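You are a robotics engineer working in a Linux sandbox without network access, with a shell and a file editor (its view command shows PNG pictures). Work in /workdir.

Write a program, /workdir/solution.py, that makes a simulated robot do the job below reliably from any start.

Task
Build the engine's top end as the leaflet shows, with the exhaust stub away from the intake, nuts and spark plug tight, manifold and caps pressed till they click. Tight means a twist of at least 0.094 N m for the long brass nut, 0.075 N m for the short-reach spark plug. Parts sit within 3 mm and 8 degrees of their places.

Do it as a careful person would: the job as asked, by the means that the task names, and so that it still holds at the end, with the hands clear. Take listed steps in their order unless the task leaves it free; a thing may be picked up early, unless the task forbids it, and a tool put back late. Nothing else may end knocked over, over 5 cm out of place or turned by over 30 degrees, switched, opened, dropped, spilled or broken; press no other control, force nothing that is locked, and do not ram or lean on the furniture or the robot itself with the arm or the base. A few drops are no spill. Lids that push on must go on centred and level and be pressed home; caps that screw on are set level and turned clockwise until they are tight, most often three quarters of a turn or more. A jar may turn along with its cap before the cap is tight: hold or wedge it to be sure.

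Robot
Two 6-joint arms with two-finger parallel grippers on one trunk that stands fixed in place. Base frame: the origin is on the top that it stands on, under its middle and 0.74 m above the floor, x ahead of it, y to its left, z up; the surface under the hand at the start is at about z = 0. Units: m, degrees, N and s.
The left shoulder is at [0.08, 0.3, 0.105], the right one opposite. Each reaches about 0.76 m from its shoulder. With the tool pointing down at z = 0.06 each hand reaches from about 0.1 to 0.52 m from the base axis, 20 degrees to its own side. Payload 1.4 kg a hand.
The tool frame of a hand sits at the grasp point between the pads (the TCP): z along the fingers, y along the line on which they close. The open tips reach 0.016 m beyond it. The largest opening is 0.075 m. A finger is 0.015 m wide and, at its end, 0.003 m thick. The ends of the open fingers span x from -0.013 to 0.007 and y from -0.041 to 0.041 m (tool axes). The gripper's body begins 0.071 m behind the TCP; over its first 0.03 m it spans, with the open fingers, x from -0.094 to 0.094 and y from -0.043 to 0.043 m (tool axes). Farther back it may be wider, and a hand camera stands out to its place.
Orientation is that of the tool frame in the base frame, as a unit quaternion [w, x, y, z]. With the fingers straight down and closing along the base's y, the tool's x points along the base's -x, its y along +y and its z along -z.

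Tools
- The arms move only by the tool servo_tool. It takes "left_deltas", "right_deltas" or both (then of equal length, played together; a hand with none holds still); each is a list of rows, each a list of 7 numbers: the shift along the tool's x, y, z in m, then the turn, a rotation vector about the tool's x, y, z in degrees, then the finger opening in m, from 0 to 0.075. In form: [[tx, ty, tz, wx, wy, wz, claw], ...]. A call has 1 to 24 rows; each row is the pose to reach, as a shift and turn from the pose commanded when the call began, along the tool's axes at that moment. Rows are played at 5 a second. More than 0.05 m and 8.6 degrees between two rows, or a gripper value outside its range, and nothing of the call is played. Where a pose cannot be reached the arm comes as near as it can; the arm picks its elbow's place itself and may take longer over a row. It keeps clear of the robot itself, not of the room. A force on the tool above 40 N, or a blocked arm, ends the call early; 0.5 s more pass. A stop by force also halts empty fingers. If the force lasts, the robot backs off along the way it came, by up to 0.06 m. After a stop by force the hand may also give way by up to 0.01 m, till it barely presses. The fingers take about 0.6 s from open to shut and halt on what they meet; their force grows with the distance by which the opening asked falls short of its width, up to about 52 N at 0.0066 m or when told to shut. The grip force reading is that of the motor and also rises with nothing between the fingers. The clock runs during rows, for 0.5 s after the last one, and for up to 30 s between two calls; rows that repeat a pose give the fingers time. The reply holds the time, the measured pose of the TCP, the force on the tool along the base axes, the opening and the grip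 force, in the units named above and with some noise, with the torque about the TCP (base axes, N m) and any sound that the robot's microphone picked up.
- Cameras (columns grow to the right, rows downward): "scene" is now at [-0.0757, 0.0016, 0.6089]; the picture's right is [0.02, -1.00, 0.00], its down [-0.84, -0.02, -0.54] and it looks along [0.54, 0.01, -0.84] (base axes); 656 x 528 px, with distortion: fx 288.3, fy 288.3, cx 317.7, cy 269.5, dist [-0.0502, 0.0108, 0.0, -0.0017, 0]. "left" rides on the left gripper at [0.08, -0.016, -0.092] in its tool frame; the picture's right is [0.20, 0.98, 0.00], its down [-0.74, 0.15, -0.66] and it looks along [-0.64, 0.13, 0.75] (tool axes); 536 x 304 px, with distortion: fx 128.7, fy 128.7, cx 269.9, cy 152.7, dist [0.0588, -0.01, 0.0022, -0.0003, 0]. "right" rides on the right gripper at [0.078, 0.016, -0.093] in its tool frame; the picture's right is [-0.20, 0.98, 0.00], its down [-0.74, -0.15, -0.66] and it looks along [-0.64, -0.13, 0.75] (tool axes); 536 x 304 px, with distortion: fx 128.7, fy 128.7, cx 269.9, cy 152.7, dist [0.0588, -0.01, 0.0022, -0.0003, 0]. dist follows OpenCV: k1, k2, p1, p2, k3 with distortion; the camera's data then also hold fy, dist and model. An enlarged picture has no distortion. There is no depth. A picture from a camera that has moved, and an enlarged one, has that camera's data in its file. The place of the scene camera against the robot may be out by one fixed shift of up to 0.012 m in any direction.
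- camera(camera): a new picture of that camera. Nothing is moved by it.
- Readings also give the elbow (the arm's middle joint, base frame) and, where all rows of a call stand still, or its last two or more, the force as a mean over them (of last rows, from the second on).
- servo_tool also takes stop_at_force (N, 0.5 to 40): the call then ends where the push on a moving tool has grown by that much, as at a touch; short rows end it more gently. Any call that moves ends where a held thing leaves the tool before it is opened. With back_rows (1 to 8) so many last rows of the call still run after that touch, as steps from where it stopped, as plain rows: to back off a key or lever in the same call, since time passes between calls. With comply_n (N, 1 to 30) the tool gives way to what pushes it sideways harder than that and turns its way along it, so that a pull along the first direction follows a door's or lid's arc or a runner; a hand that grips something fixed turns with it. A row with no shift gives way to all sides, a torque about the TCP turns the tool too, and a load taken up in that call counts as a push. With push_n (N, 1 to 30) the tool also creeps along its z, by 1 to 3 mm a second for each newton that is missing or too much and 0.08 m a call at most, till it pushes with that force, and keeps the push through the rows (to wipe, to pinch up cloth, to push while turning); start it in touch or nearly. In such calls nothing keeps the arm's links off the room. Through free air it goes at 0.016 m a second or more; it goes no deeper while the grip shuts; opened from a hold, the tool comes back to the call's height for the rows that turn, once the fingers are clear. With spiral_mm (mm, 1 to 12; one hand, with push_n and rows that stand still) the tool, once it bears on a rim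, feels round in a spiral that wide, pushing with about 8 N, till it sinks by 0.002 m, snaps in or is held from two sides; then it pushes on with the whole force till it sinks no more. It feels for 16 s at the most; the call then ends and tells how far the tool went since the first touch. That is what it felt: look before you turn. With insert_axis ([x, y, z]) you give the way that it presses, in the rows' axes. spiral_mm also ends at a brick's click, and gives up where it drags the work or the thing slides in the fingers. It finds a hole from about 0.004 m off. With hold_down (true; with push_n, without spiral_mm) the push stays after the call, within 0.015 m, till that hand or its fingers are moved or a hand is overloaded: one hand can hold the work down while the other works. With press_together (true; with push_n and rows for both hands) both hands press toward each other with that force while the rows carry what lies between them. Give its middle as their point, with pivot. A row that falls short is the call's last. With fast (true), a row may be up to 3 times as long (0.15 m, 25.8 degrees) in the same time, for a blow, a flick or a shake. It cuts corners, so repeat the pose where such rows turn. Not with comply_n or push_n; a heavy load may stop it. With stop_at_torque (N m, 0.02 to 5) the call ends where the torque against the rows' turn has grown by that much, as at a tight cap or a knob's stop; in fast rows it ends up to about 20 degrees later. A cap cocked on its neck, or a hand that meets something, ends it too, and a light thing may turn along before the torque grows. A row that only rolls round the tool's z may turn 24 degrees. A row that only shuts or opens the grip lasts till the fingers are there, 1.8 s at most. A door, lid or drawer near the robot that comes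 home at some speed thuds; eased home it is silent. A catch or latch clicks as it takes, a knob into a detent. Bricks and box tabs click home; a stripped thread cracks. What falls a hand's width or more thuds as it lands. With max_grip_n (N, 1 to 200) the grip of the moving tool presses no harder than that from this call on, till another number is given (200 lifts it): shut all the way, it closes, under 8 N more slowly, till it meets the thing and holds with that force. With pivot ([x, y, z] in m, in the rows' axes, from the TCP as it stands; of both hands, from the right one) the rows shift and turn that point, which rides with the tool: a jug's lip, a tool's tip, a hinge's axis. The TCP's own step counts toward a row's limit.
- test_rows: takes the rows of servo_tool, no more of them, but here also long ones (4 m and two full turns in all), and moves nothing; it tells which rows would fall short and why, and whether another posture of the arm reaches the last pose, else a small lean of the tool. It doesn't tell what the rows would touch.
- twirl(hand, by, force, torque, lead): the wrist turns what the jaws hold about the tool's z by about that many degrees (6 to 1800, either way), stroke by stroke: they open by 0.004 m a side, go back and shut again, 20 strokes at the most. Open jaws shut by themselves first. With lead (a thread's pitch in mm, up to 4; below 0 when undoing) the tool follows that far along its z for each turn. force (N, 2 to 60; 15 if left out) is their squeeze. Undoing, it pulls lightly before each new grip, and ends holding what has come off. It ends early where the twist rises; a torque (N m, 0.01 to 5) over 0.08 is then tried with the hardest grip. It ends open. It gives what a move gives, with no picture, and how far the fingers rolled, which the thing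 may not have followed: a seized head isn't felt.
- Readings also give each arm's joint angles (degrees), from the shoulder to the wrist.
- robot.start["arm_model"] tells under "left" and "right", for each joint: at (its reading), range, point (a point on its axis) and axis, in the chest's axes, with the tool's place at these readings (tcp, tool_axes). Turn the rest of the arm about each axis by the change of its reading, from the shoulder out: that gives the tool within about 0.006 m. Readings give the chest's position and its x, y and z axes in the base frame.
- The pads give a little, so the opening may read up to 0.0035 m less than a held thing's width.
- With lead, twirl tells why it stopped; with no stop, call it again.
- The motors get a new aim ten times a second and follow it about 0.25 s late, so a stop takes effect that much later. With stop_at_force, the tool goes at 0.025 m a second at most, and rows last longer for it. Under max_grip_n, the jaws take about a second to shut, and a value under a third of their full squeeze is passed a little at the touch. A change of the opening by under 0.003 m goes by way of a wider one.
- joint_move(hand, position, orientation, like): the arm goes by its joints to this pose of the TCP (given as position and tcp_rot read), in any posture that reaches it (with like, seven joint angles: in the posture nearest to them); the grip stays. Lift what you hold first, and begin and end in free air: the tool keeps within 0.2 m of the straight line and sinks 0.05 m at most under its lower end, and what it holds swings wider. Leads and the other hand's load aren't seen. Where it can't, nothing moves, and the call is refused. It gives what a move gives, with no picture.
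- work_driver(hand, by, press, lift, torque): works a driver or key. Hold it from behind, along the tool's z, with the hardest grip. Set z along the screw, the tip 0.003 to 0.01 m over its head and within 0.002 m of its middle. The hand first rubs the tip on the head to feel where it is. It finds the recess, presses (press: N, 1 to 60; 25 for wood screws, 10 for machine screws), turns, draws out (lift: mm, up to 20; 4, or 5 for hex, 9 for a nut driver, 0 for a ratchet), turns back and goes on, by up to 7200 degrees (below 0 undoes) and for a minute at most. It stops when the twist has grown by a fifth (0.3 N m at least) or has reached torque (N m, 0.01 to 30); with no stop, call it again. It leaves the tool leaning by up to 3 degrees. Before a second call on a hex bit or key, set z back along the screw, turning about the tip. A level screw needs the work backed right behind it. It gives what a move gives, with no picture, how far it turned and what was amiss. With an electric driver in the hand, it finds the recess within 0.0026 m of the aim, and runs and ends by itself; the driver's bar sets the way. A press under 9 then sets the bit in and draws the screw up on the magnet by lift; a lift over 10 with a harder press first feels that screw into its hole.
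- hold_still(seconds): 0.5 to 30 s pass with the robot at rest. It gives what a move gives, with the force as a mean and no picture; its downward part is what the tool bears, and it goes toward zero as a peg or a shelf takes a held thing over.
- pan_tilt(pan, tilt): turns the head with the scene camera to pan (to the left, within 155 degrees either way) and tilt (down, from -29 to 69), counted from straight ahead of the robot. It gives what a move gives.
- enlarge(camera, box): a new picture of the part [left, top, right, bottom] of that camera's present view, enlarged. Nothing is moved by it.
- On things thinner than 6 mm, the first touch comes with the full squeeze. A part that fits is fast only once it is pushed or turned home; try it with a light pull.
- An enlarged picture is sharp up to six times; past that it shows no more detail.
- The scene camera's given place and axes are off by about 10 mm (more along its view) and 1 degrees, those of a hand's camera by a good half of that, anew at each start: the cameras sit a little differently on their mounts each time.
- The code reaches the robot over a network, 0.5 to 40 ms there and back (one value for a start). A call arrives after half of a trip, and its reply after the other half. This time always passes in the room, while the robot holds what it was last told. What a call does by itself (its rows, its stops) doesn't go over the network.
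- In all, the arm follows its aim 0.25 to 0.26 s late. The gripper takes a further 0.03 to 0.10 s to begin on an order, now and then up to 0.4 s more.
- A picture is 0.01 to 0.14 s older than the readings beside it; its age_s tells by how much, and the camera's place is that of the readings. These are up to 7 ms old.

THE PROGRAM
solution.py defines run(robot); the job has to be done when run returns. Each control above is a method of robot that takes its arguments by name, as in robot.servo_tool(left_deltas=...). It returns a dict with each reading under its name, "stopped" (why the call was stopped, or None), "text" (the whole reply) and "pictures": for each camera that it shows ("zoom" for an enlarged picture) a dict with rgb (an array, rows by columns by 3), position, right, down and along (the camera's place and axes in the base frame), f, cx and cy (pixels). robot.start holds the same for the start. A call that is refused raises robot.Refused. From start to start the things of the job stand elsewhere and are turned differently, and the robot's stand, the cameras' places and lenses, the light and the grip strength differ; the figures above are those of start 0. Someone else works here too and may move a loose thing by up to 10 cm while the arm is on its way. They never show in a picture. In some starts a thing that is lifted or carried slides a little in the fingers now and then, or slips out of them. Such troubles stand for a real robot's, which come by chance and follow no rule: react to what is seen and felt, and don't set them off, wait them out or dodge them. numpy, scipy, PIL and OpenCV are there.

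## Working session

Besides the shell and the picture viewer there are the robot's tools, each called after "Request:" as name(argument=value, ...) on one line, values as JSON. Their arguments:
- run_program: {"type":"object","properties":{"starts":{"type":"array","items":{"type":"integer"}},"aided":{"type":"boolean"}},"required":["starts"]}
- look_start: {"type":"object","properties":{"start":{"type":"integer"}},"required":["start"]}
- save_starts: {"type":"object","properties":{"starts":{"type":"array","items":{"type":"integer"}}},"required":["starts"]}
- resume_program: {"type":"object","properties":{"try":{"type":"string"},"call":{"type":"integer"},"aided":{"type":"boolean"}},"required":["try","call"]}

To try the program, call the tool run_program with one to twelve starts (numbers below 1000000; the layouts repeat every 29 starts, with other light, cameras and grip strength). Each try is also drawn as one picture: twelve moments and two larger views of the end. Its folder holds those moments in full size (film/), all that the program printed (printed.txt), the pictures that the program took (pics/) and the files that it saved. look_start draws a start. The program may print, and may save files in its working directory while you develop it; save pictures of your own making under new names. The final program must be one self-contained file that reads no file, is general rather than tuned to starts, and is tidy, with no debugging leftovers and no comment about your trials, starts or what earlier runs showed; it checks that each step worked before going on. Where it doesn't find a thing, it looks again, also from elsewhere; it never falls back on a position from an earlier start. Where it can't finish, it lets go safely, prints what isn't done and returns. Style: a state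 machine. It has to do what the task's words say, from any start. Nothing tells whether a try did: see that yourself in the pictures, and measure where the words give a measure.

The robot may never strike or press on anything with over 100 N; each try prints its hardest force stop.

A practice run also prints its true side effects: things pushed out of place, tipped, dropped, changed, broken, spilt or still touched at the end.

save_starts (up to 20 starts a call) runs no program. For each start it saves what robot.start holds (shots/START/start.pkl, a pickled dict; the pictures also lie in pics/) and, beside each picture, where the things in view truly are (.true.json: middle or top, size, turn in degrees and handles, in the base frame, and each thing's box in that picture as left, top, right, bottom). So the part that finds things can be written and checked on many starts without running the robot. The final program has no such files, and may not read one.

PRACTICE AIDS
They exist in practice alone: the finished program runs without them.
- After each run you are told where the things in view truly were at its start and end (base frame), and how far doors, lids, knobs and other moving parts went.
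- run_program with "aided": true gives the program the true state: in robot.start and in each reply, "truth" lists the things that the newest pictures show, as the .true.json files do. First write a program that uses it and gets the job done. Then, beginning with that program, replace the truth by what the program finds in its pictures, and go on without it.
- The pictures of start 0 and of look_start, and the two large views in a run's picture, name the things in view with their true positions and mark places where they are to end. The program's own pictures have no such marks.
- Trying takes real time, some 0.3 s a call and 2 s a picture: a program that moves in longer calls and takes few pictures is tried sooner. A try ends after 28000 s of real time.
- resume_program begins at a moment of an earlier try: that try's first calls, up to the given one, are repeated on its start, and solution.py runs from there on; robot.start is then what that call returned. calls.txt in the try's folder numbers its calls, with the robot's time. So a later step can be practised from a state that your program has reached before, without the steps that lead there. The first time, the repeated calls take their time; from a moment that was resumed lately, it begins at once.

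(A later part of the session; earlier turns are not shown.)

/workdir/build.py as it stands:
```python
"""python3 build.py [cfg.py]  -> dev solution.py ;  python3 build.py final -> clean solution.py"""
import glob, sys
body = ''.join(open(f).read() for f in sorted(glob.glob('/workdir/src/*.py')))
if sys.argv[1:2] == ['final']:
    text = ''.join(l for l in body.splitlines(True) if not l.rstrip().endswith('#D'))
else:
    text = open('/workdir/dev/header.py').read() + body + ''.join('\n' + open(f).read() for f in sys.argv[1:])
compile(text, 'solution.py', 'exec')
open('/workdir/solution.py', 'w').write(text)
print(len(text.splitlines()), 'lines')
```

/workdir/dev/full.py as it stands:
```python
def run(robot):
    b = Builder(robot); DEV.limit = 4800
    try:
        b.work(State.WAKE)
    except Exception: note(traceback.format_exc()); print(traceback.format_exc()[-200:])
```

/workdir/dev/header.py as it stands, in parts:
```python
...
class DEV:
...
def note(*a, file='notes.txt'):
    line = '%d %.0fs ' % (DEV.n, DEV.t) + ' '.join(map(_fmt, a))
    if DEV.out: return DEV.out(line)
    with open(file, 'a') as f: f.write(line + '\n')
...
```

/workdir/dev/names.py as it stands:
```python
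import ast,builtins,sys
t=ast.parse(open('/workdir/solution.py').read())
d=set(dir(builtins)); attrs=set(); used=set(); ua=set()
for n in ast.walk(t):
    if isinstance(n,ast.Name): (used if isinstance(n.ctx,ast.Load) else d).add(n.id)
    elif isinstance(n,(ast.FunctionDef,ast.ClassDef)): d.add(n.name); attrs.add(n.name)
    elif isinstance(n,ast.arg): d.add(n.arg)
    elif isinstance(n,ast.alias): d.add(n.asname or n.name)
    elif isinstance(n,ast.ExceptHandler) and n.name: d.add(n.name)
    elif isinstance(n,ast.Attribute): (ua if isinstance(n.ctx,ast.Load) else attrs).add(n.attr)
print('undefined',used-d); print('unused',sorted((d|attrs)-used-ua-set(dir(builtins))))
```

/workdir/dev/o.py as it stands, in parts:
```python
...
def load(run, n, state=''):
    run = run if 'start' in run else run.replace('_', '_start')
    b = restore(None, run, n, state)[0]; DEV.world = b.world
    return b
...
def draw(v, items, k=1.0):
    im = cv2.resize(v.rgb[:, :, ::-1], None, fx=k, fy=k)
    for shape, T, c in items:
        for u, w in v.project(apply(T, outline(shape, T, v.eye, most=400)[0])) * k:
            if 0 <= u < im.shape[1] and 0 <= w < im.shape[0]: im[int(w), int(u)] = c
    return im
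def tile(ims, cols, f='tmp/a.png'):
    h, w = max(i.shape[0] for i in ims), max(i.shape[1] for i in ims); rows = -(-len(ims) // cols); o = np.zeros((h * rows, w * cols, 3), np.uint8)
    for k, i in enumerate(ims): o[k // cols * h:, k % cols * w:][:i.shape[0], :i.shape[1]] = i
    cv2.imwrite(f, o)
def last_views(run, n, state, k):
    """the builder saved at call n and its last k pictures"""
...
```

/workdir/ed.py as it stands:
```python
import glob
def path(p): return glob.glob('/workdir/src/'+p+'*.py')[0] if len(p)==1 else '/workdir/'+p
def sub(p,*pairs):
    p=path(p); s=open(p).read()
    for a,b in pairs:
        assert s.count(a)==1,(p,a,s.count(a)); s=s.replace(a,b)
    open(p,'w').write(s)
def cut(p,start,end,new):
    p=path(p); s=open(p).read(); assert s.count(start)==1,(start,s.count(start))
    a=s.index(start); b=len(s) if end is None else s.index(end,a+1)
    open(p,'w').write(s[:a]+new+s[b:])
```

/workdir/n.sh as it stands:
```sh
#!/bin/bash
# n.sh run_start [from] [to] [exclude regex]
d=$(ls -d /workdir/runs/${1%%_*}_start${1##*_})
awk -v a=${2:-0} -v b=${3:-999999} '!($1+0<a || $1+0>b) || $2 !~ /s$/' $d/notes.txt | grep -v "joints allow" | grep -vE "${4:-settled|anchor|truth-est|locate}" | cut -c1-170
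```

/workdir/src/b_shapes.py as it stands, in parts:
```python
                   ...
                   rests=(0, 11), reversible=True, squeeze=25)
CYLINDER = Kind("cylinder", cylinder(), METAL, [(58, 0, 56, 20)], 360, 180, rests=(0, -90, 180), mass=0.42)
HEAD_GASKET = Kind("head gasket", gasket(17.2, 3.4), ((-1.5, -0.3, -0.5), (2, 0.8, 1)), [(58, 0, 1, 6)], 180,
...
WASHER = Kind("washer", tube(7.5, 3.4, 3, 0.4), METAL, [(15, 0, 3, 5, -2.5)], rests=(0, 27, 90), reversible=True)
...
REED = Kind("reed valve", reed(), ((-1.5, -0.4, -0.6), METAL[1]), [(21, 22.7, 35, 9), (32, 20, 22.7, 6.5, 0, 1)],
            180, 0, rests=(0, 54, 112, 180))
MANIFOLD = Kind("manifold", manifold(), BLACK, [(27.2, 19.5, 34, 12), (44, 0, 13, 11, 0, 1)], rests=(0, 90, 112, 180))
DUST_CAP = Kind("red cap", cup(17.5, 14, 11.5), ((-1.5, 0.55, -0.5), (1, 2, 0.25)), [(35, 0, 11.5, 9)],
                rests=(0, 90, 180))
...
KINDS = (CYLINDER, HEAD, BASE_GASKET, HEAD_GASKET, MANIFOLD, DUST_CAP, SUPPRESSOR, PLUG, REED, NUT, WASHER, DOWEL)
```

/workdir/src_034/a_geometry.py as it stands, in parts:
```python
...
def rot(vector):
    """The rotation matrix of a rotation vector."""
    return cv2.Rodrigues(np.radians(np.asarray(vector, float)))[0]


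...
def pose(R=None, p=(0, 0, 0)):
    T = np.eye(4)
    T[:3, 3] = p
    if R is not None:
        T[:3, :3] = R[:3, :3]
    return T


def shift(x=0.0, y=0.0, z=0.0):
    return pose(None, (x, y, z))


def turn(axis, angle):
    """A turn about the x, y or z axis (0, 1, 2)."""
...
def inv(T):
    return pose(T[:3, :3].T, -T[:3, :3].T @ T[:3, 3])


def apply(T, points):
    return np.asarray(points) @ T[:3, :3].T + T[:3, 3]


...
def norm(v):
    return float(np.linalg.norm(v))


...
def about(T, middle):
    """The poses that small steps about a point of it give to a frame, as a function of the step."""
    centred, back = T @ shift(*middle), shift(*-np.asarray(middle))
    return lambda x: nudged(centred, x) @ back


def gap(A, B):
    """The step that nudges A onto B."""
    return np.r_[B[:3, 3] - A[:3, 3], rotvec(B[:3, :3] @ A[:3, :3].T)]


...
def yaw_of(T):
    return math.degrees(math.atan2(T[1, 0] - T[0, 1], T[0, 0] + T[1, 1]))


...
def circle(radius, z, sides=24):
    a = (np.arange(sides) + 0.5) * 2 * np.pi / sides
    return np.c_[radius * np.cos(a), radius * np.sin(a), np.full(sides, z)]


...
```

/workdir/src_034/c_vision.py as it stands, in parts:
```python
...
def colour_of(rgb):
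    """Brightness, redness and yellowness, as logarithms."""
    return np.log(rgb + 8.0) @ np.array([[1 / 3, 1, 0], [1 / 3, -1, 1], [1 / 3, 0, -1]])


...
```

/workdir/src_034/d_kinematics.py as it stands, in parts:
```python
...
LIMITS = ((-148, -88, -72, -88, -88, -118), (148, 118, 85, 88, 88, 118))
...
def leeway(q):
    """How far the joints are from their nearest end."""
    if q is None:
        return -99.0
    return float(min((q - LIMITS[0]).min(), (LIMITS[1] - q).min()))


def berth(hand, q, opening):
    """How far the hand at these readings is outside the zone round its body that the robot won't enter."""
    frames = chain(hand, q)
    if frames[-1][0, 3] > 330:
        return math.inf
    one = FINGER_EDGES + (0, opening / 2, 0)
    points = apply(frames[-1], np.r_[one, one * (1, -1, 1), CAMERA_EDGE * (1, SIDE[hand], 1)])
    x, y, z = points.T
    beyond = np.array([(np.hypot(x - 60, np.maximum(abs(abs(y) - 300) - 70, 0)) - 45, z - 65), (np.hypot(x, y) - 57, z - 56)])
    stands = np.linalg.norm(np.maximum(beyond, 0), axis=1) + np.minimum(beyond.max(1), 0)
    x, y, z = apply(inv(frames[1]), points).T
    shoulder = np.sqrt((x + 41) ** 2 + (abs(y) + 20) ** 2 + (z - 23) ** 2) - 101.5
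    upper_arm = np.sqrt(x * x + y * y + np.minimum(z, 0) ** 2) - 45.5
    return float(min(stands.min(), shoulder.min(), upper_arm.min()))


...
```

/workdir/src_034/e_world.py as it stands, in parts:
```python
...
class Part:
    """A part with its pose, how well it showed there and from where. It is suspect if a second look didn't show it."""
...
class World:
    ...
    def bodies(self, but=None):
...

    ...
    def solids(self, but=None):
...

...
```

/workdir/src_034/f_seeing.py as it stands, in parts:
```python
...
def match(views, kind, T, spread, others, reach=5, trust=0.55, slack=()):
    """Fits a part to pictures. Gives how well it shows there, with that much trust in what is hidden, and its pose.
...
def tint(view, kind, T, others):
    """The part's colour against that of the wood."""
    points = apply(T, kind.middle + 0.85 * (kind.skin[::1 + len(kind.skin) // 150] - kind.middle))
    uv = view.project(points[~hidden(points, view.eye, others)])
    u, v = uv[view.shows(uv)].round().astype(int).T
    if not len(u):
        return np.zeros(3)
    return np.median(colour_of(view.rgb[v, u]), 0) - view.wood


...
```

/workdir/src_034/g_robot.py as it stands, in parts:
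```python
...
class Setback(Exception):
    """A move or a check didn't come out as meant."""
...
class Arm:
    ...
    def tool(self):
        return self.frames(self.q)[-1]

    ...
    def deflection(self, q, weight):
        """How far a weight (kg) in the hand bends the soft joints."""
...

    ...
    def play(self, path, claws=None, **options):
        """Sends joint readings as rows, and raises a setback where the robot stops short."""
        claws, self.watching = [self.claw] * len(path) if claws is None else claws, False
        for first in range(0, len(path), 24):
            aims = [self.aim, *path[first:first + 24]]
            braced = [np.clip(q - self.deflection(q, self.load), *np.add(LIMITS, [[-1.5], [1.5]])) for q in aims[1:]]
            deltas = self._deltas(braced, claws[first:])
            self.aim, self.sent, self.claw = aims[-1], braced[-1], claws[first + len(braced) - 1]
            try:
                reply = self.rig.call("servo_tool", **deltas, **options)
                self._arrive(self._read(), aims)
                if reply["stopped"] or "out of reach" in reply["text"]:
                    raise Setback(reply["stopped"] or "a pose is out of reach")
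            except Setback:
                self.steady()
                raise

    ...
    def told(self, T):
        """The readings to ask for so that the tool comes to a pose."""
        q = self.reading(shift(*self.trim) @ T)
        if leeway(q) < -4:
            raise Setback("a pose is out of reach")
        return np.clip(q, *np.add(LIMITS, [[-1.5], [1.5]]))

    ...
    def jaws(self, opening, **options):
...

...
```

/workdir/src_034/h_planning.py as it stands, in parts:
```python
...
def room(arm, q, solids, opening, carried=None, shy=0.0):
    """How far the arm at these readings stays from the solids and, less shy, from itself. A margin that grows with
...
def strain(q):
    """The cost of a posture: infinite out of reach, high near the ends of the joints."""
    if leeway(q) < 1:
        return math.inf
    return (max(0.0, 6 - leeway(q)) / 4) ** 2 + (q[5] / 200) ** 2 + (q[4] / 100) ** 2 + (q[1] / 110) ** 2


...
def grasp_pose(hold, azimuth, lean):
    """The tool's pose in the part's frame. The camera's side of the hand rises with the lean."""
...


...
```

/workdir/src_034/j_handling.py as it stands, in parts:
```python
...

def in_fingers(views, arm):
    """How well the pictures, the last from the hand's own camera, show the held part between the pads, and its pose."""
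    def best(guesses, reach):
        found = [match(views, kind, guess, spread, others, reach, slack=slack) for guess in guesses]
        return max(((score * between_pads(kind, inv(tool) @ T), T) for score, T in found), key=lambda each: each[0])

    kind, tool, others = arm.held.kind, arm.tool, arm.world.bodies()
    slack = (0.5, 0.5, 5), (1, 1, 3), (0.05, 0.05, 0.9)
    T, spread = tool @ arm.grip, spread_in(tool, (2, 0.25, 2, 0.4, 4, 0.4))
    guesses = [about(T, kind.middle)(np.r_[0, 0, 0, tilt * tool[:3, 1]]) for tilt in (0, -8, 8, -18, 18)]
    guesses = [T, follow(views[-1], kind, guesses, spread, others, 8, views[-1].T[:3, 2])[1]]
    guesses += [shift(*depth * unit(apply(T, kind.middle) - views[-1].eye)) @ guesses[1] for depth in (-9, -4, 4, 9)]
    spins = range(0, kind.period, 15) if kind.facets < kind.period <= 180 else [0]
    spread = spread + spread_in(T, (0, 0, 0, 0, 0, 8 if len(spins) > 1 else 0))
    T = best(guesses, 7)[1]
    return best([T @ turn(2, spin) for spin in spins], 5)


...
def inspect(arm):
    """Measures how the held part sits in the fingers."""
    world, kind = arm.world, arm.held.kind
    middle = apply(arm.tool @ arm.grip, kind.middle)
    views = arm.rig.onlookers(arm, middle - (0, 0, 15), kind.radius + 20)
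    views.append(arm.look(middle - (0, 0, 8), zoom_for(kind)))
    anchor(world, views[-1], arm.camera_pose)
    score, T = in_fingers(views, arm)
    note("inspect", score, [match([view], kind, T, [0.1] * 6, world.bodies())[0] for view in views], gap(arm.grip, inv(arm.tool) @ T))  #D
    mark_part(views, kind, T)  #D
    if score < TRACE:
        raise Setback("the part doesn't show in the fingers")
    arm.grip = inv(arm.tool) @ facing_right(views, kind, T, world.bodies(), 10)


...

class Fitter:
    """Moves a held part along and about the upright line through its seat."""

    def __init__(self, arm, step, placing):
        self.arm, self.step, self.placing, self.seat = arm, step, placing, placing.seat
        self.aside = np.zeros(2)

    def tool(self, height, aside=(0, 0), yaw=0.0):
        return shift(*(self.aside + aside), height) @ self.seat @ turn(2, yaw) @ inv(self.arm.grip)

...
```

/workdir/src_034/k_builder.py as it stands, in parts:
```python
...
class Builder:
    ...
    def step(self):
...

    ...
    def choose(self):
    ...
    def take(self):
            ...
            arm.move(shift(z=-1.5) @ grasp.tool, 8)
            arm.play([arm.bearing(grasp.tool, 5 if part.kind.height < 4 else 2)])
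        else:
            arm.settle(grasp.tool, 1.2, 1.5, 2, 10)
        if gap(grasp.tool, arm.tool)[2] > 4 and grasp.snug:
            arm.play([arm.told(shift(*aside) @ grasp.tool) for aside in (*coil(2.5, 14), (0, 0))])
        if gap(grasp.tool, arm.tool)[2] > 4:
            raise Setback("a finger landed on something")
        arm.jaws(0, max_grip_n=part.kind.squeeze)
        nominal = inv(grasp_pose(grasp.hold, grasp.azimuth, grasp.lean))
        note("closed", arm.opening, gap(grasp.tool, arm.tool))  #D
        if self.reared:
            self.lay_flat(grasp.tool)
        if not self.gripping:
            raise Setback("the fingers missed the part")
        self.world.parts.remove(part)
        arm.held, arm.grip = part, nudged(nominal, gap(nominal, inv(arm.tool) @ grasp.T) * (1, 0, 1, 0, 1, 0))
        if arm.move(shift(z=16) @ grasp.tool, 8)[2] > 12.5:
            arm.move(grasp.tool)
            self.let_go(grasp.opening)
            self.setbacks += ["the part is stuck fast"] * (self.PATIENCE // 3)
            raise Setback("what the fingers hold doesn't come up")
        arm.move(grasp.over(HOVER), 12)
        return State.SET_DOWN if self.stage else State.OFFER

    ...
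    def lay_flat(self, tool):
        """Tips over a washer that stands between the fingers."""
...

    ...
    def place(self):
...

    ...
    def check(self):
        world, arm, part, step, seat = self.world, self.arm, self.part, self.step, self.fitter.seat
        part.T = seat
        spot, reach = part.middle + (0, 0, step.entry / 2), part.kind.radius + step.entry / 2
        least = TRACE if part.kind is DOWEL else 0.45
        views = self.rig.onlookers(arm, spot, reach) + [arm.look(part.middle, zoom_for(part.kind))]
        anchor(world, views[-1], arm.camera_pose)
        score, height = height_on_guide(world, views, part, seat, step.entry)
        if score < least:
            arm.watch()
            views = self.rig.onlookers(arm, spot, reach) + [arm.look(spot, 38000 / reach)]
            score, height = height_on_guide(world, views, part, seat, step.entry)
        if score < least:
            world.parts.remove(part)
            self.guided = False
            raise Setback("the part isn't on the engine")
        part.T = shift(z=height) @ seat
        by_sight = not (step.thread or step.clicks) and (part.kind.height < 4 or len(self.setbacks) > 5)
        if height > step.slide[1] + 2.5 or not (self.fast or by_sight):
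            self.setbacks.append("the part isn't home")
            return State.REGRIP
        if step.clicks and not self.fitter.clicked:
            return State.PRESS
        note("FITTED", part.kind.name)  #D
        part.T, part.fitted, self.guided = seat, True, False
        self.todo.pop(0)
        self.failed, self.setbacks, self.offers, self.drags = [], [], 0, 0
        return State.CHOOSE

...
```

View /workdir/tmp/a.png

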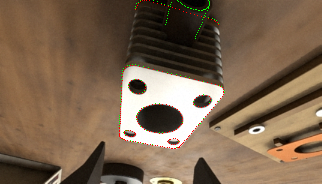

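```bash
cd /workdir && PYTHONPATH=. python3 - <<'EOF'
from ed import *
sub('b',('rests=(0, -90, 180), mass=0.42','rests=(0, -90), mass=0.42'))
sub('f',('''    """The part's colour against that of the wood."""''','''    """The part's colour, without glare, against that of the wood."""'''),
('''    if not len(u):
        return np.zeros(3)
    return np.median(colour_of(view.rgb[v, u]), 0) - view.wood''','''    if not len(u):
        return np.zeros(3)
    matt = view.rgb[v, u].min(1) < 235
    return np.median(colour_of(view.rgb[v, u][matt | (matt.mean() < 0.2)]), 0) - view.wood'''))
sub('d',('''def berth(hand, q, opening):''','''def clipped(q):
    return np.clip(q, np.add(LIMITS[0], -0.5), np.add(LIMITS[1], 0.5))


def berth(hand, q, opening):'''))
sub('g',('np.clip(q - self.deflection(q, self.load), *np.add(LIMITS, [[-1.5], [1.5]]))','clipped(q - self.deflection(q, self.load))'),
('return np.clip(q, *np.add(LIMITS, [[-1.5], [1.5]]))','return clipped(q)'))
sub('h',('(max(0.0, 6 - leeway(q)) / 4) ** 2','(max(0.0, 7 - leeway(q)) / 3) ** 2'))
sub('j',('''def in_fingers(views, arm):
    """How well the pictures, the last from the hand's own camera, show the held part between the pads, and its pose."""''',
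'''def in_fingers(views, arm, swings):
    """How well the pictures, the last from the hand's own camera, show the held part between the pads, and its pose.
    It may have swung about the pads by one of the angles."""'''),
('''    guesses = [about(T, kind.middle)(np.r_[0, 0, 0, tilt * tool[:3, 1]]) for tilt in (0, -8, 8, -18, 18)]
''','''    guesses = [tool @ shift(z=11) @ turn(1, swing) @ shift(z=-11) @ arm.grip for swing in swings]
'''),
('''    score, T = in_fingers(views, arm)
''','''    score, T = in_fingers(views, arm, (0, -8, 8, -18, 18))
    if score < 0.45:
        swung = in_fingers(views, arm, (-26, 26, -34, 34, -42, 42, -52, 52))
        score, T = swung if swung[0] > max(score + 0.1, 0.42) else (score, T)
'''))
sub('k',('''        arm.jaws(0, max_grip_n=part.kind.squeeze)
        nominal = inv(grasp_pose(grasp.hold, grasp.azimuth, grasp.lean))
        note("closed", arm.opening, gap(grasp.tool, arm.tool))  #D
        if self.reared:
            self.lay_flat(grasp.tool)
        if not self.gripping:
            raise Setback("the fingers missed the part")
        self.world.parts.remove(part)
''','''        try:
            arm.jaws(0, max_grip_n=part.kind.squeeze)
        finally:
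            note("closed", arm.opening, gap(grasp.tool, arm.tool))  #D
            if self.reared:
                self.lay_flat(grasp.tool)
        if not self.gripping:
            raise Setback("the fingers missed the part")
        self.world.parts.remove(part)
        nominal = inv(grasp_pose(grasp.hold, grasp.azimuth, grasp.lean))
'''))
EOF
cat > tmp/t.py <<'EOF'
exec(open('/workdir/dev/o.py').read())
ims=[]
for run,o,n in (('034_78',263,270),('034_61',715,722)):
    b0=load(run,o,'OFFER'); b,vs=last_views(run,n,'RECOVER',4); vs=[vs[0],vs[2],vs[3]]; a=b.arm; a.grip=b0.arm.grip; old=a.tool@a.grip
    for sw in ((0,-8,8,-18,18),(-26, 26, -34, 34, -42, 42, -52, 52)):
        t=time.time(); s,T=in_fingers(vs,a,sw); print(run,n,'%.2f'%s,gap(a.grip,inv(a.tool)@T),'%.1fs'%(time.time()-t),[v.width for v in vs])
    ims+=[draw(v,[(a.held.kind.shape,old,(0,255,0)),(a.held.kind.shape,T,(0,0,255))],0.8 if v.width<600 else 0.5) for v in (vs[0],vs[2])]
tile(ims,4)
EOF
python3 tmp/t.py
```

```text
034_78 270 0.20 [-5.2  0.1 -2.4  0.5  4.8  1.6] 0.2s [656, 536, 536]
034_78 270 0.17 [ 0.7 -0.3 -1.1  1.2  1.2  0.4] 0.3s [656, 536, 536]
034_61 722 0.53 [  5.4   0.9  11.6 -21.2  -0.7 -56.5] 0.4s [656, 536, 536]
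034_61 722 0.21 [ -8.8   0.7  -3.1  -5.9 -26.  -45. ] 0.2s [656, 536, 536]
```

View /workdir/tmp/a.png

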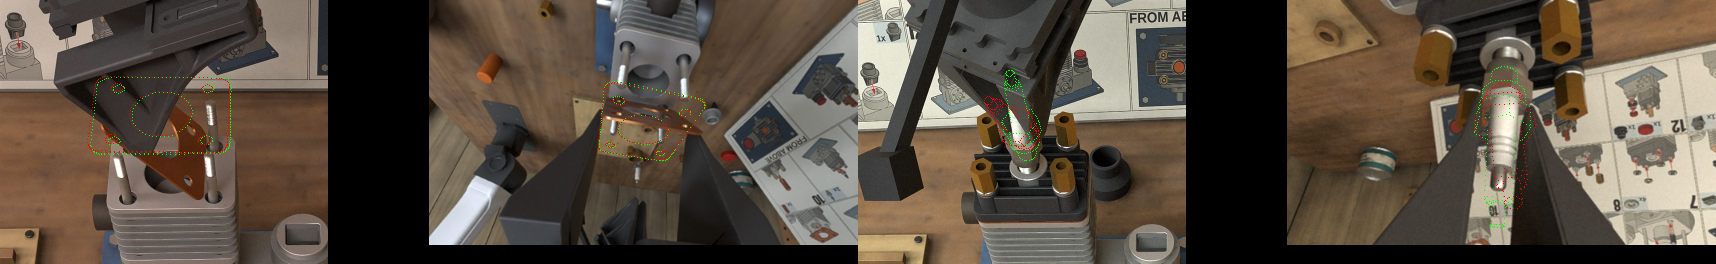

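```bash
cd /workdir && PYTHONPATH=. python3 - <<'EOF'
from ed import *
sub('j',('def in_fingers(views, arm, swings):','def in_fingers(views, arm, swings, stray):'),
('It may have swung about the pads by one of the angles.','It may have swung about the pads by one of the angles and slid by up to stray.'),
('spread, others, 8, views[-1].T[:3, 2])','spread, others, stray, views[-1].T[:3, 2])'),
('(0, -8, 8, -18, 18))','(0, -8, 8, -18, 18), 8)'),
('''        swung = in_fingers(views, arm, (-26, 26, -34, 34, -42, 42, -52, 52))
        score, T = swung if swung[0] > max(score + 0.1, 0.42) else (score, T)
''','''        wider = [in_fingers(views, arm, range(first, first + 30, 6), 16) for first in range(-72, 72, 30)]
        score, T = max([(score, T)] + [each for each in wider if each[0] > max(score + 0.1, 0.42)], key=lambda each: each[0])
'''))
EOF
cat > tmp/t.py <<'EOF'
exec(open('/workdir/dev/o.py').read())
ims=[]
for run,o,n in (('034_78',263,270),('034_61',715,722)):
    b0=load(run,o,'OFFER'); b,vs=last_views(run,n,'RECOVER',4); vs=[vs[0],vs[2],vs[3]]; a=b.arm; a.grip=b0.arm.grip; old=a.tool@a.grip
    R=[]
    for first in range(-72,72,30):
        t=time.time(); s,T=in_fingers(vs,a,range(first,first+30,6),16); print(run,n,first,'%.2f'%s,gap(a.grip,inv(a.tool)@T),'%.1fs'%(time.time()-t)); R.append((s,T))
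    T=max(R,key=lambda e:e[0])[1]
    ims+=[draw(v,[(a.held.kind.shape,T,(0,0,255))],0.8 if v.width<600 else 0.5) for v in (vs[0],vs[2])]
tile(ims,4)
EOF
python3 tmp/t.py
```

```text
034_78 270 -72 0.38 [-18.4  -0.2 -29.6  -0.5 -74.8   1. ] 0.3s
034_78 270 -42 0.18 [-15.9  -2.5 -22.   -0.1 -40.3   0.3] 0.2s
034_78 270 -12 0.24 [ -9.8  -1.2 -14.8   0.4   4.3   0.2] 0.2s
034_78 270 18 0.38 [11.2  4.6 -6.1 -0.2 37.4  0.1] 0.3s
034_78 270 48 0.72 [ 9.   0.1  9.9  0.4 49.6  0.9] 0.3s
034_61 722 -72 0.23 [ 1.  -0.1 -0.2  2.5  0.1  6.4] 0.2s
034_61 722 -42 0.23 [ 1.  -0.1 -0.2  2.5  0.1  6.4] 0.2s
034_61 722 -12 0.54 [ 5.6  1.  11.4 -1.6 -0.1  0.3] 0.4s
034_61 722 18 0.26 [21.7  0.   5.9 -1.1 27.2 -3.7] 0.3s
034_61 722 48 0.23 [ 1.  -0.1 -0.2  2.5  0.1  6.4] 0.2s
```

```bash
cd /workdir && PYTHONPATH=. python3 - <<'EOF'
from ed import *
sub('j',('''class Fitter:
''','''def height_if_cocked(world, views, part, seat, entry):
    """How well the pictures show the part sitting askew over its seat, and how high."""
    kind, others, found = part.kind, world.bodies(but=part), [(0.0, 0.0)]
    for height, axis in itertools.product(np.arange(4, min(entry, 24), 6), circle(12, 0, 6)):
        guess = shift(z=height) @ seat @ pose(rot(axis))
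        score, T = match(views, kind, guess, (2, 2, 3, 6, 6, 3), others, 8)
        if norm(gap(seat, T)[:2]) < 6:
            found.append((score, (apply(T, kind.corners) - apply(seat, kind.corners))[:, 2].max()))
    note("cocked", max(found))  #D
    return max(found)


class Fitter:
'''))
sub('k',('''        if score < least:
            world.parts.remove(part)
''','''        if score < least and part.kind.radius > 15:
            score, height = height_if_cocked(world, views, part, seat, step.entry)
        if score < least:
            world.parts.remove(part)
'''))
EOF
cat > tmp/t.py <<'EOF'
exec(open('/workdir/dev/o.py').read())
print([(k.name,round(k.radius)) for k in KINDS])
b,vs=last_views('034_78',946,'RECOVER',3); p=b.part
t=time.time(); print(height_if_cocked(b.world,vs,p,b.fitter.seat,b.step.entry),time.time()-t)
# negatives: ask for the next step's part in the pictures of this step's check
for run in ('034_29','034_42'):
    fs=sorted(glob.glob('marks/%s/*_CHOOSE.pkl'%run.replace('_','_start')))
    for f in fs:
        n=int(os.path.basename(f)[:4]); b,vs=last_views(run,n,'CHOOSE',3)
        if b.todo and b.step.kind.radius>15 and b.part and b.part.fitted:
            DEV.out=lambda *a:0
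            t=time.time(); print(run,b.step.kind.name,'%.2f %.1f'%height_if_cocked(b.world,vs,Part(b.step.kind,b.step.seat,1,None),b.step.seat,b.step.entry),'%.1fs'%(time.time()-t))
EOF
python3 tmp/t.py
```

```text
[('cylinder', 56), ('head', 47), ('base gasket', 46), ('head gasket', 46), ('manifold', 28), ('red cap', 18), ('suppressor cap', 24), ('spark plug', 34), ('reed valve', 21), ('nut', 12), ('washer', 8), ('dowel', 10)]
946 0s cocked [0.56 14.4]
(0.5637383131870846, np.float64(14.441499015997024)) 0.3454287052154541
034_29 base gasket 0.51 5.4 0.8s
034_29 cylinder 0.20 16.9 0.5s
034_29 head gasket 0.46 2.2 0.6s
034_29 head 0.21 13.0 0.5s
034_29 spark plug 0.17 13.1 0.2s
034_29 suppressor cap 0.30 25.1 0.4s
034_29 reed valve 0.00 18.9 0.2s
034_29 manifold 0.22 6.9 0.3s
034_29 red cap 0.19 6.5 0.1s
034_42 base gasket 0.49 6.0 0.6s
034_42 cylinder 0.20 36.8 0.5s
034_42 head gasket 0.46 3.2 0.6s
034_42 head 0.19 12.6 0.5s
034_42 spark plug 0.19 12.2 0.2s
034_42 suppressor cap 0.27 16.8 0.5s
034_42 reed valve 0.05 19.5 0.3s
034_42 manifold 0.20 7.5 0.4s
034_42 red cap 0.18 7.7 0.1s
```

```bash
cd /workdir && ./n.sh 034_78 376 490 "anchor|looked|SEARCH|settled|placing|RECOVER|==|lower|tug|peck|stir|released" | cut -c1-170 | uniq -f2; echo; ./n.sh 034_83 540 572 "anchor|settled|placing|swung" | cut -c1-170; echo;  ./n.sh 034_37 800 830 "anchor|settled|placing|swung" | cut -c1-170; echo; ./n.sh 034_40 548 578 "anchor|settled|placing|swung|==" | cut -c1-170
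```

```text
379 548s check washer 0.58 [0.62 0.25 0.62] [-0.12 -0.49 0.52 0.06 -1.90 -0.05] home 0.58
379 548s FITTED washer
379 548s plan 4.02 left -15 spare 14 shallow 0 slide 1 lift -6.0 bite 2.8 tips 4.6 False [35.3 254.8 18.5] None
381 584s refind washer 0.36 [15.6 1.22 -0.23] z 10.82 tilt 90.36 unrest 1.14
383 586s refind washer 0.29 [16.3 3.57 -5.40] z 8.25 tilt 30.09 unrest 6.48
383 586s SETBACK the part isn't where it was seen
397 594s found washer 0.63 [18.8 194.3 10.5] -2.12 0.02
397 594s plan 4.51 left -15 spare 14 shallow 0 slide 1 lift 2.1 bite 1.2 tips 4.7 True [49.7 264.1 10.4] None
399 627s refind washer 0.51 [0.60 0.03 0.00] z 8.93 tilt 0.05 unrest 0.07
401 630s refind washer 0.57 [-0.22 0.17 0.04] z 8.97 tilt 0.03 unrest 0.03
404 634s dragged [9.08 14.7 0.19 -0.73 0.82 0.07] [10.6 15.8 0.00]
405 636s plan 3.84 left -15 spare 14 shallow 0 slide 1 lift 2.0 bite 1.3 tips 13.6 False [59.1 279.0 10.5] None
407 667s refind washer 0.53 [-3.41 -1.26 0.02] z 8.98 tilt 0.03 unrest 0.02
407 667s plan 3.83 left -15 spare 14 shallow 0 slide 1 lift 2.0 bite 1.3 tips 10.9 False [55.7 277.7 10.5] None
411 677s closed 12.80 [0.62 -0.02 0.74 0.01 -0.23 0.18]
420 685s inspect 0.60 [0.00 0.23 0.54] [-2.21 0.13 -0.63 -0.09 1.38 0.03]
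432 696s check washer 0.63 [0.67 0.23 0.66] [0.50 0.05 0.58 -0.72 -1.75 0.02] home 0.63
432 696s FITTED washer
432 696s plan 5.57 left -15 spare 14 shallow 0 slide 1 lift 2.0 bite 1.3 tips 2.8 True [18.8 194.3 10.5] None
434 729s refind washer 0.48 [0.40 -0.21 0.08] z 9.06 tilt 0.12 unrest 0.07
436 733s refind washer 0.58 [0.22 -0.71 -0.25] z 8.81 tilt 0.12 unrest 0.19
440 738s dragged [-11.9 -10.4 0.11 0.89 -1.53 -0.24] [-15.8 -10.6 0.00]
441 739s plan 4.48 left -15 spare 14 shallow 0 slide 1 lift 2.2 bite 1.1 tips 4.7 True [7.49 182.9 10.3] None
443 760s refind washer 0.51 [-0.83 1.17 -0.22] z 8.59 tilt 0.14 unrest 0.41
443 760s plan 4.98 left -15 spare 14 shallow 0 slide 1 lift 2.4 bite 0.9 tips 4.8 True [6.66 184.1 10.1] None
448 772s closed 13.00 [-0.32 0.58 0.29 -0.36 0.13 0.01]
455 777s inspect 0.58 [0.49 0.28 0.51] [0.86 0.13 -1.27 -0.04 0.73 0.00]
468 788s check washer 0.58 [0.56 0.28 0.62] [0.43 0.57 0.65 -1.26 -1.98 0.15] home 0.58
468 788s FITTED washer
468 788s plan 10.01 left -20 spare 14 shallow 0 slide 2 lift 2.0 bite 0.2 tips 2.2 True [22.5 158.8 10.5] None
470 804s refind washer 0.51 [0.52 -0.04 0.12] z 9.10 tilt 0.08 unrest 0.12
472 809s refind washer 0.60 [0.10 -0.67 -0.25] z 8.85 tilt 0.07 unrest 0.15
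476 814s dragged [-11.4 6.05 0.22 -0.99 -1.88 -0.53] [-15.8 10.6 0.00]
477 816s plan 4.54 left -15 spare 14 shallow 0 slide 1 lift 2.2 bite 1.1 tips 8.6 True [11.8 164.1 10.4] None
479 825s refind washer 0.50 [1.26 0.39 0.09] z 8.94 tilt 0.11 unrest 0.06
479 825s plan 3.87 left -15 spare 14 shallow 0 slide 1 lift 2.1 bite 1.2 tips 7.0 True [13.1 164.5 10.5] None
483 834s closed 0.00 [-2.65 1.46 -0.10 0.02 0.33 0.34]
483 834s SETBACK the fingers missed the part
484 836s plan 5.28 left -15 spare 14 shallow 0 slide 1 lift 2.1 bite 1.2 tips 5.7 True [13.1 164.5 10.5] None
486 844s refind washer 0.22 [20.5 -21.6 2.47] z 8.32 tilt 27.60 unrest 81.87
488 847s refind washer 0.25 [14.4 -24.9 3.05] z 9.04 tilt 26.20 unrest 78.54
488 847s SETBACK the part isn't where it was seen

543 992s closed 13.70 [0.83 -1.09 1.34 0.02 -0.12 -0.12]
545 995s == OFFER nut
551 1002s inspect 0.69 [0.32 0.23 0.81] [-0.18 -0.11 1.82 2.03 -0.47 1.01]
551 1002s == ALIGN nut
554 1005s == ENTER nut
555 1006s peck [2.45 0.51 8.96 0.54 -0.44 -0.24] sunk 0.04
556 1012s stir [-0.44 -0.01 5.28 -0.45 0.38 0.03] sunk 3.72
558 1015s pull 6.36 [-0.82 0.72 7.25 -0.32 0.15 -57.0] 13.90
559 1016s == SCREW nut
559 1016s == RELEASE nut
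559 1016s released [-0.83 0.68 6.18 0.02 0.18 -57.1]
561 1020s == CHECK nut
564 1020s check nut 0.70 [0.55 0.74 0.74] [0.27 0.30 6.14 0.74 -0.15 1.95] home 0.41
564 1020s == REGRIP nut
564 1020s regrip 2.65 40.00 0 (66, 54)
571 1028s == ENTER nut
572 1029s peck [-0.33 1.46 4.07 -0.21 0.28 -0.04] sunk 4.93

803 1615s closed 12.00 [0.59 0.51 4.73 -0.06 0.25 -0.21]
805 1617s == OFFER nut
810 1621s inspect 0.73 [0.76 0.19 0.70] [5.98 -0.07 -0.25 -30.4 0.21 -52.7]
810 1621s == ALIGN nut
813 1625s == ENTER nut
814 1626s peck [0.15 -0.25 6.29 -0.42 0.07 -0.29] sunk 2.71
816 1629s pull 6.20 [0.07 -1.27 7.51 -1.23 -0.15 -57.5] 12.20
817 1630s == SCREW nut
817 1630s == RELEASE nut
817 1630s released [-0.15 -1.09 6.77 -0.98 -0.10 -57.5]
819 1634s == CHECK nut
822 1634s check nut 0.69 [0.84 0.41 0.80] [1.33 -0.09 4.80 -0.20 0.19 3.78] home 0.37
822 1634s == REGRIP nut
822 1634s regrip 1.86 25.00 0 (60, 60)
827 1640s == SCREW nut

549 1046s refind nut 0.64 [-0.15 -1.40 0.65] z 3.92 tilt 1.25 unrest 4.05
549 1046s plan 20.35 right 35 spare 9 shallow 0 slide -1 lift -9.5 bite 3.4 tips 40.0 False [-185.4 -420.9 13.1] 0.00
552 1054s refind nut 0.77 [-0.26 1.05 -0.23] z 3.61 tilt 1.94 unrest 3.77
552 1054s plan 22.67 right 45 spare 14 shallow 0 slide -1 lift -0.4 bite 3.0 tips 40.0 True [-185.7 -419.9 12.8] 0.00
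554 1061s refind nut 0.64 [0.13 -1.06 -0.07] z 3.62 tilt 1.27 unrest 3.74
554 1061s plan 22.96 right 45 spare 14 shallow 0 slide 0 lift -0.7 bite 4.8 tips 40.0 True [-185.5 -420.9 12.8] 0.00
557 1066s SETBACK a finger landed on something
558 1068s plan 26.31 right 45 spare 14 shallow 0 slide -1 lift -0.3 bite 3.0 tips 39.4 True [-185.5 -420.9 12.8] 0.00
561 1076s refind nut 0.62 [0.33 0.17 0.59] z 4.17 tilt 1.52 unrest 4.30
561 1076s plan 24.19 right 45 spare 14 shallow 0 slide -1 lift -0.5 bite 3.0 tips 39.7 True [-185.2 -420.8 13.4] 0.00
564 1084s SETBACK a finger landed on something
565 1086s plan 31.94 right 35 spare 9 shallow 0 slide -1 lift -9.8 bite 3.3 tips 40.0 False [-185.2 -420.8 13.4] 0.00
568 1097s refind nut 0.77 [-0.52 1.16 0.01] z 4.11 tilt 1.97 unrest 4.27
568 1097s plan 34.32 right 45 spare 14 shallow 0 slide -1 lift 0.4 bite 3.2 tips 38.3 True [-185.7 -419.6 13.4] 0.00
570 1109s refind nut 0.63 [0.40 -1.77 0.44] z 4.57 tilt 1.84 unrest 4.69
570 1109s plan 34.02 right 30 spare 9 shallow 0 slide -1 lift -10.1 bite 3.6 tips 40.0 False [-185.3 -421.4 13.8] 0.00
573 1121s refind nut 0.62 [-0.60 1.48 -1.23] z 3.11 tilt 3.67 unrest 3.49
573 1121s plan 38.64 right 35 spare 9 shallow 0 slide -1 lift -8.6 bite 3.4 tips 40.0 False [-185.9 -419.9 12.6] 0.00
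576 1131s closed 12.20 [0.41 0.46 0.23 0.08 -0.13 -0.29]
```

```bash
cd /workdir && PYTHONPATH=. python3 - <<'EOF'
from ed import *
sub('k',('if score < least and part.kind.radius > 15:','if score < least and part.kind.radius > 15 and part.kind.height > 4:'))
EOF
python3 build.py dev/full.py && python3 dev/names.py | head -1 && cat > tmp/t.py <<'EOF'
exec(open('/workdir/dev/o.py').read())
# replan the last steps of some tries with the new hand model
for run in ('034_78','034_47','034_61','034_83'):
    fs=sorted(glob.glob('marks/%s/*_CHOOSE.pkl'%run.replace('_','_start'))); done=set()
    for f in fs:
        n=int(os.path.basename(f)[:4]); b=load(run,n,'CHOOSE')
        if b.todo and b.step.kind not in done and b.step.kind not in (WASHER,) and (run=='034_61' or b.step.kind in (REED,MANIFOLD,DUST_CAP,CYLINDER)):
            done.add(b.step.kind); out=[]; DEV.out=lambda *a:out.append(' '.join(map(str,a)))
            t=time.time(); s=b.choose(); print(run,b.step.kind.name,s.name,out[-1][:40],'stage' if b.stage else '','%.0fs'%(time.time()-t))
EOF
python3 tmp/t.py
```

```text
2824 lines
undefined set()
034_78 cylinder APPROACH 157 0s plan 16.51 left -45 spare 14 shal stage 4s
034_78 reed valve APPROACH 860 0s plan 5.38 right -35 spare 14 shal  3s
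034_78 manifold APPROACH 892 0s plan 1.61 right 20 spare 14 shall  1s
034_47 cylinder APPROACH 151 0s plan 2.72 left -35 spare 14 shall  2s
034_47 reed valve APPROACH 690 0s plan 5.46 right -35 spare 14 shal  3s
034_47 manifold APPROACH 774 0s plan 0.60 right 0 spare 14 shallo  1s
034_47 red cap APPROACH 809 0s plan 0.72 right 0 spare 14 shallo  0s
034_61 dowel APPROACH 67 0s plan 3.52 right -40 spare 14 shall  1s
034_61 base gasket APPROACH 145 0s plan 3.23 left 25 spare 14 shallo  0s
034_61 cylinder APPROACH 179 0s plan 3.31 left 30 spare 14 shallo  0s
034_61 head gasket APPROACH 298 0s plan 1.68 left 20 spare 14 shallo  0s
034_61 head APPROACH 325 0s plan 3.69 left 15 spare 14 shallo  0s
034_61 nut APPROACH 474 0s plan 3.31 left -20 spare 14 shall  5s
034_61 spark plug APPROACH 705 0s plan 2.91 left -25 spare 14 shall  1s
034_61 suppressor cap APPROACH 782 0s plan 1.99 left -30 spare 14 shall  1s
034_61 reed valve APPROACH 822 0s plan 8.05 right -60 spare 14 shal  2s
034_61 manifold APPROACH 850 0s plan 0.89 left -10 spare 14 shall  1s
034_61 red cap APPROACH 886 0s plan 0.87 left -10 spare 14 shall  2s
034_83 cylinder APPROACH 188 0s plan 6.74 left 0 spare 14 shallow stage 1s
034_83 reed valve APPROACH 763 0s plan 5.91 right -35 spare 14 shal  1s
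034_83 manifold APPROACH 791 0s plan 1.33 right 15 spare 14 shall  1s
034_83 red cap APPROACH 825 0s plan 0.89 right -5 spare 14 shall  0s
```

```bash
cd /workdir && cat > tmp/t.py <<'EOF'
exec(open('/workdir/dev/o.py').read())
for run,n in (('034_78',936),('034_78',887)):
    b=load(run,n,'RELEASE'); a=b.arm; print('room at the stuck pose %.1f'%room(a,a.q,b.world.solids(),a.opening)); b.place(); print(yaw_of(b.fitter.hover))
EOF
python3 tmp/t.py; python3 -c "import solution" && rm -rf src_035 && cp -r src src_035
```

```text
room at the stuck pose -1.8
936 0s placing 2.77 -30.00 2 (0, 0)
-1.6688567539631831
room at the stuck pose -2.5
887 0s placing inf 0.00 0.00 (0, 0)
64.65861492323486
```

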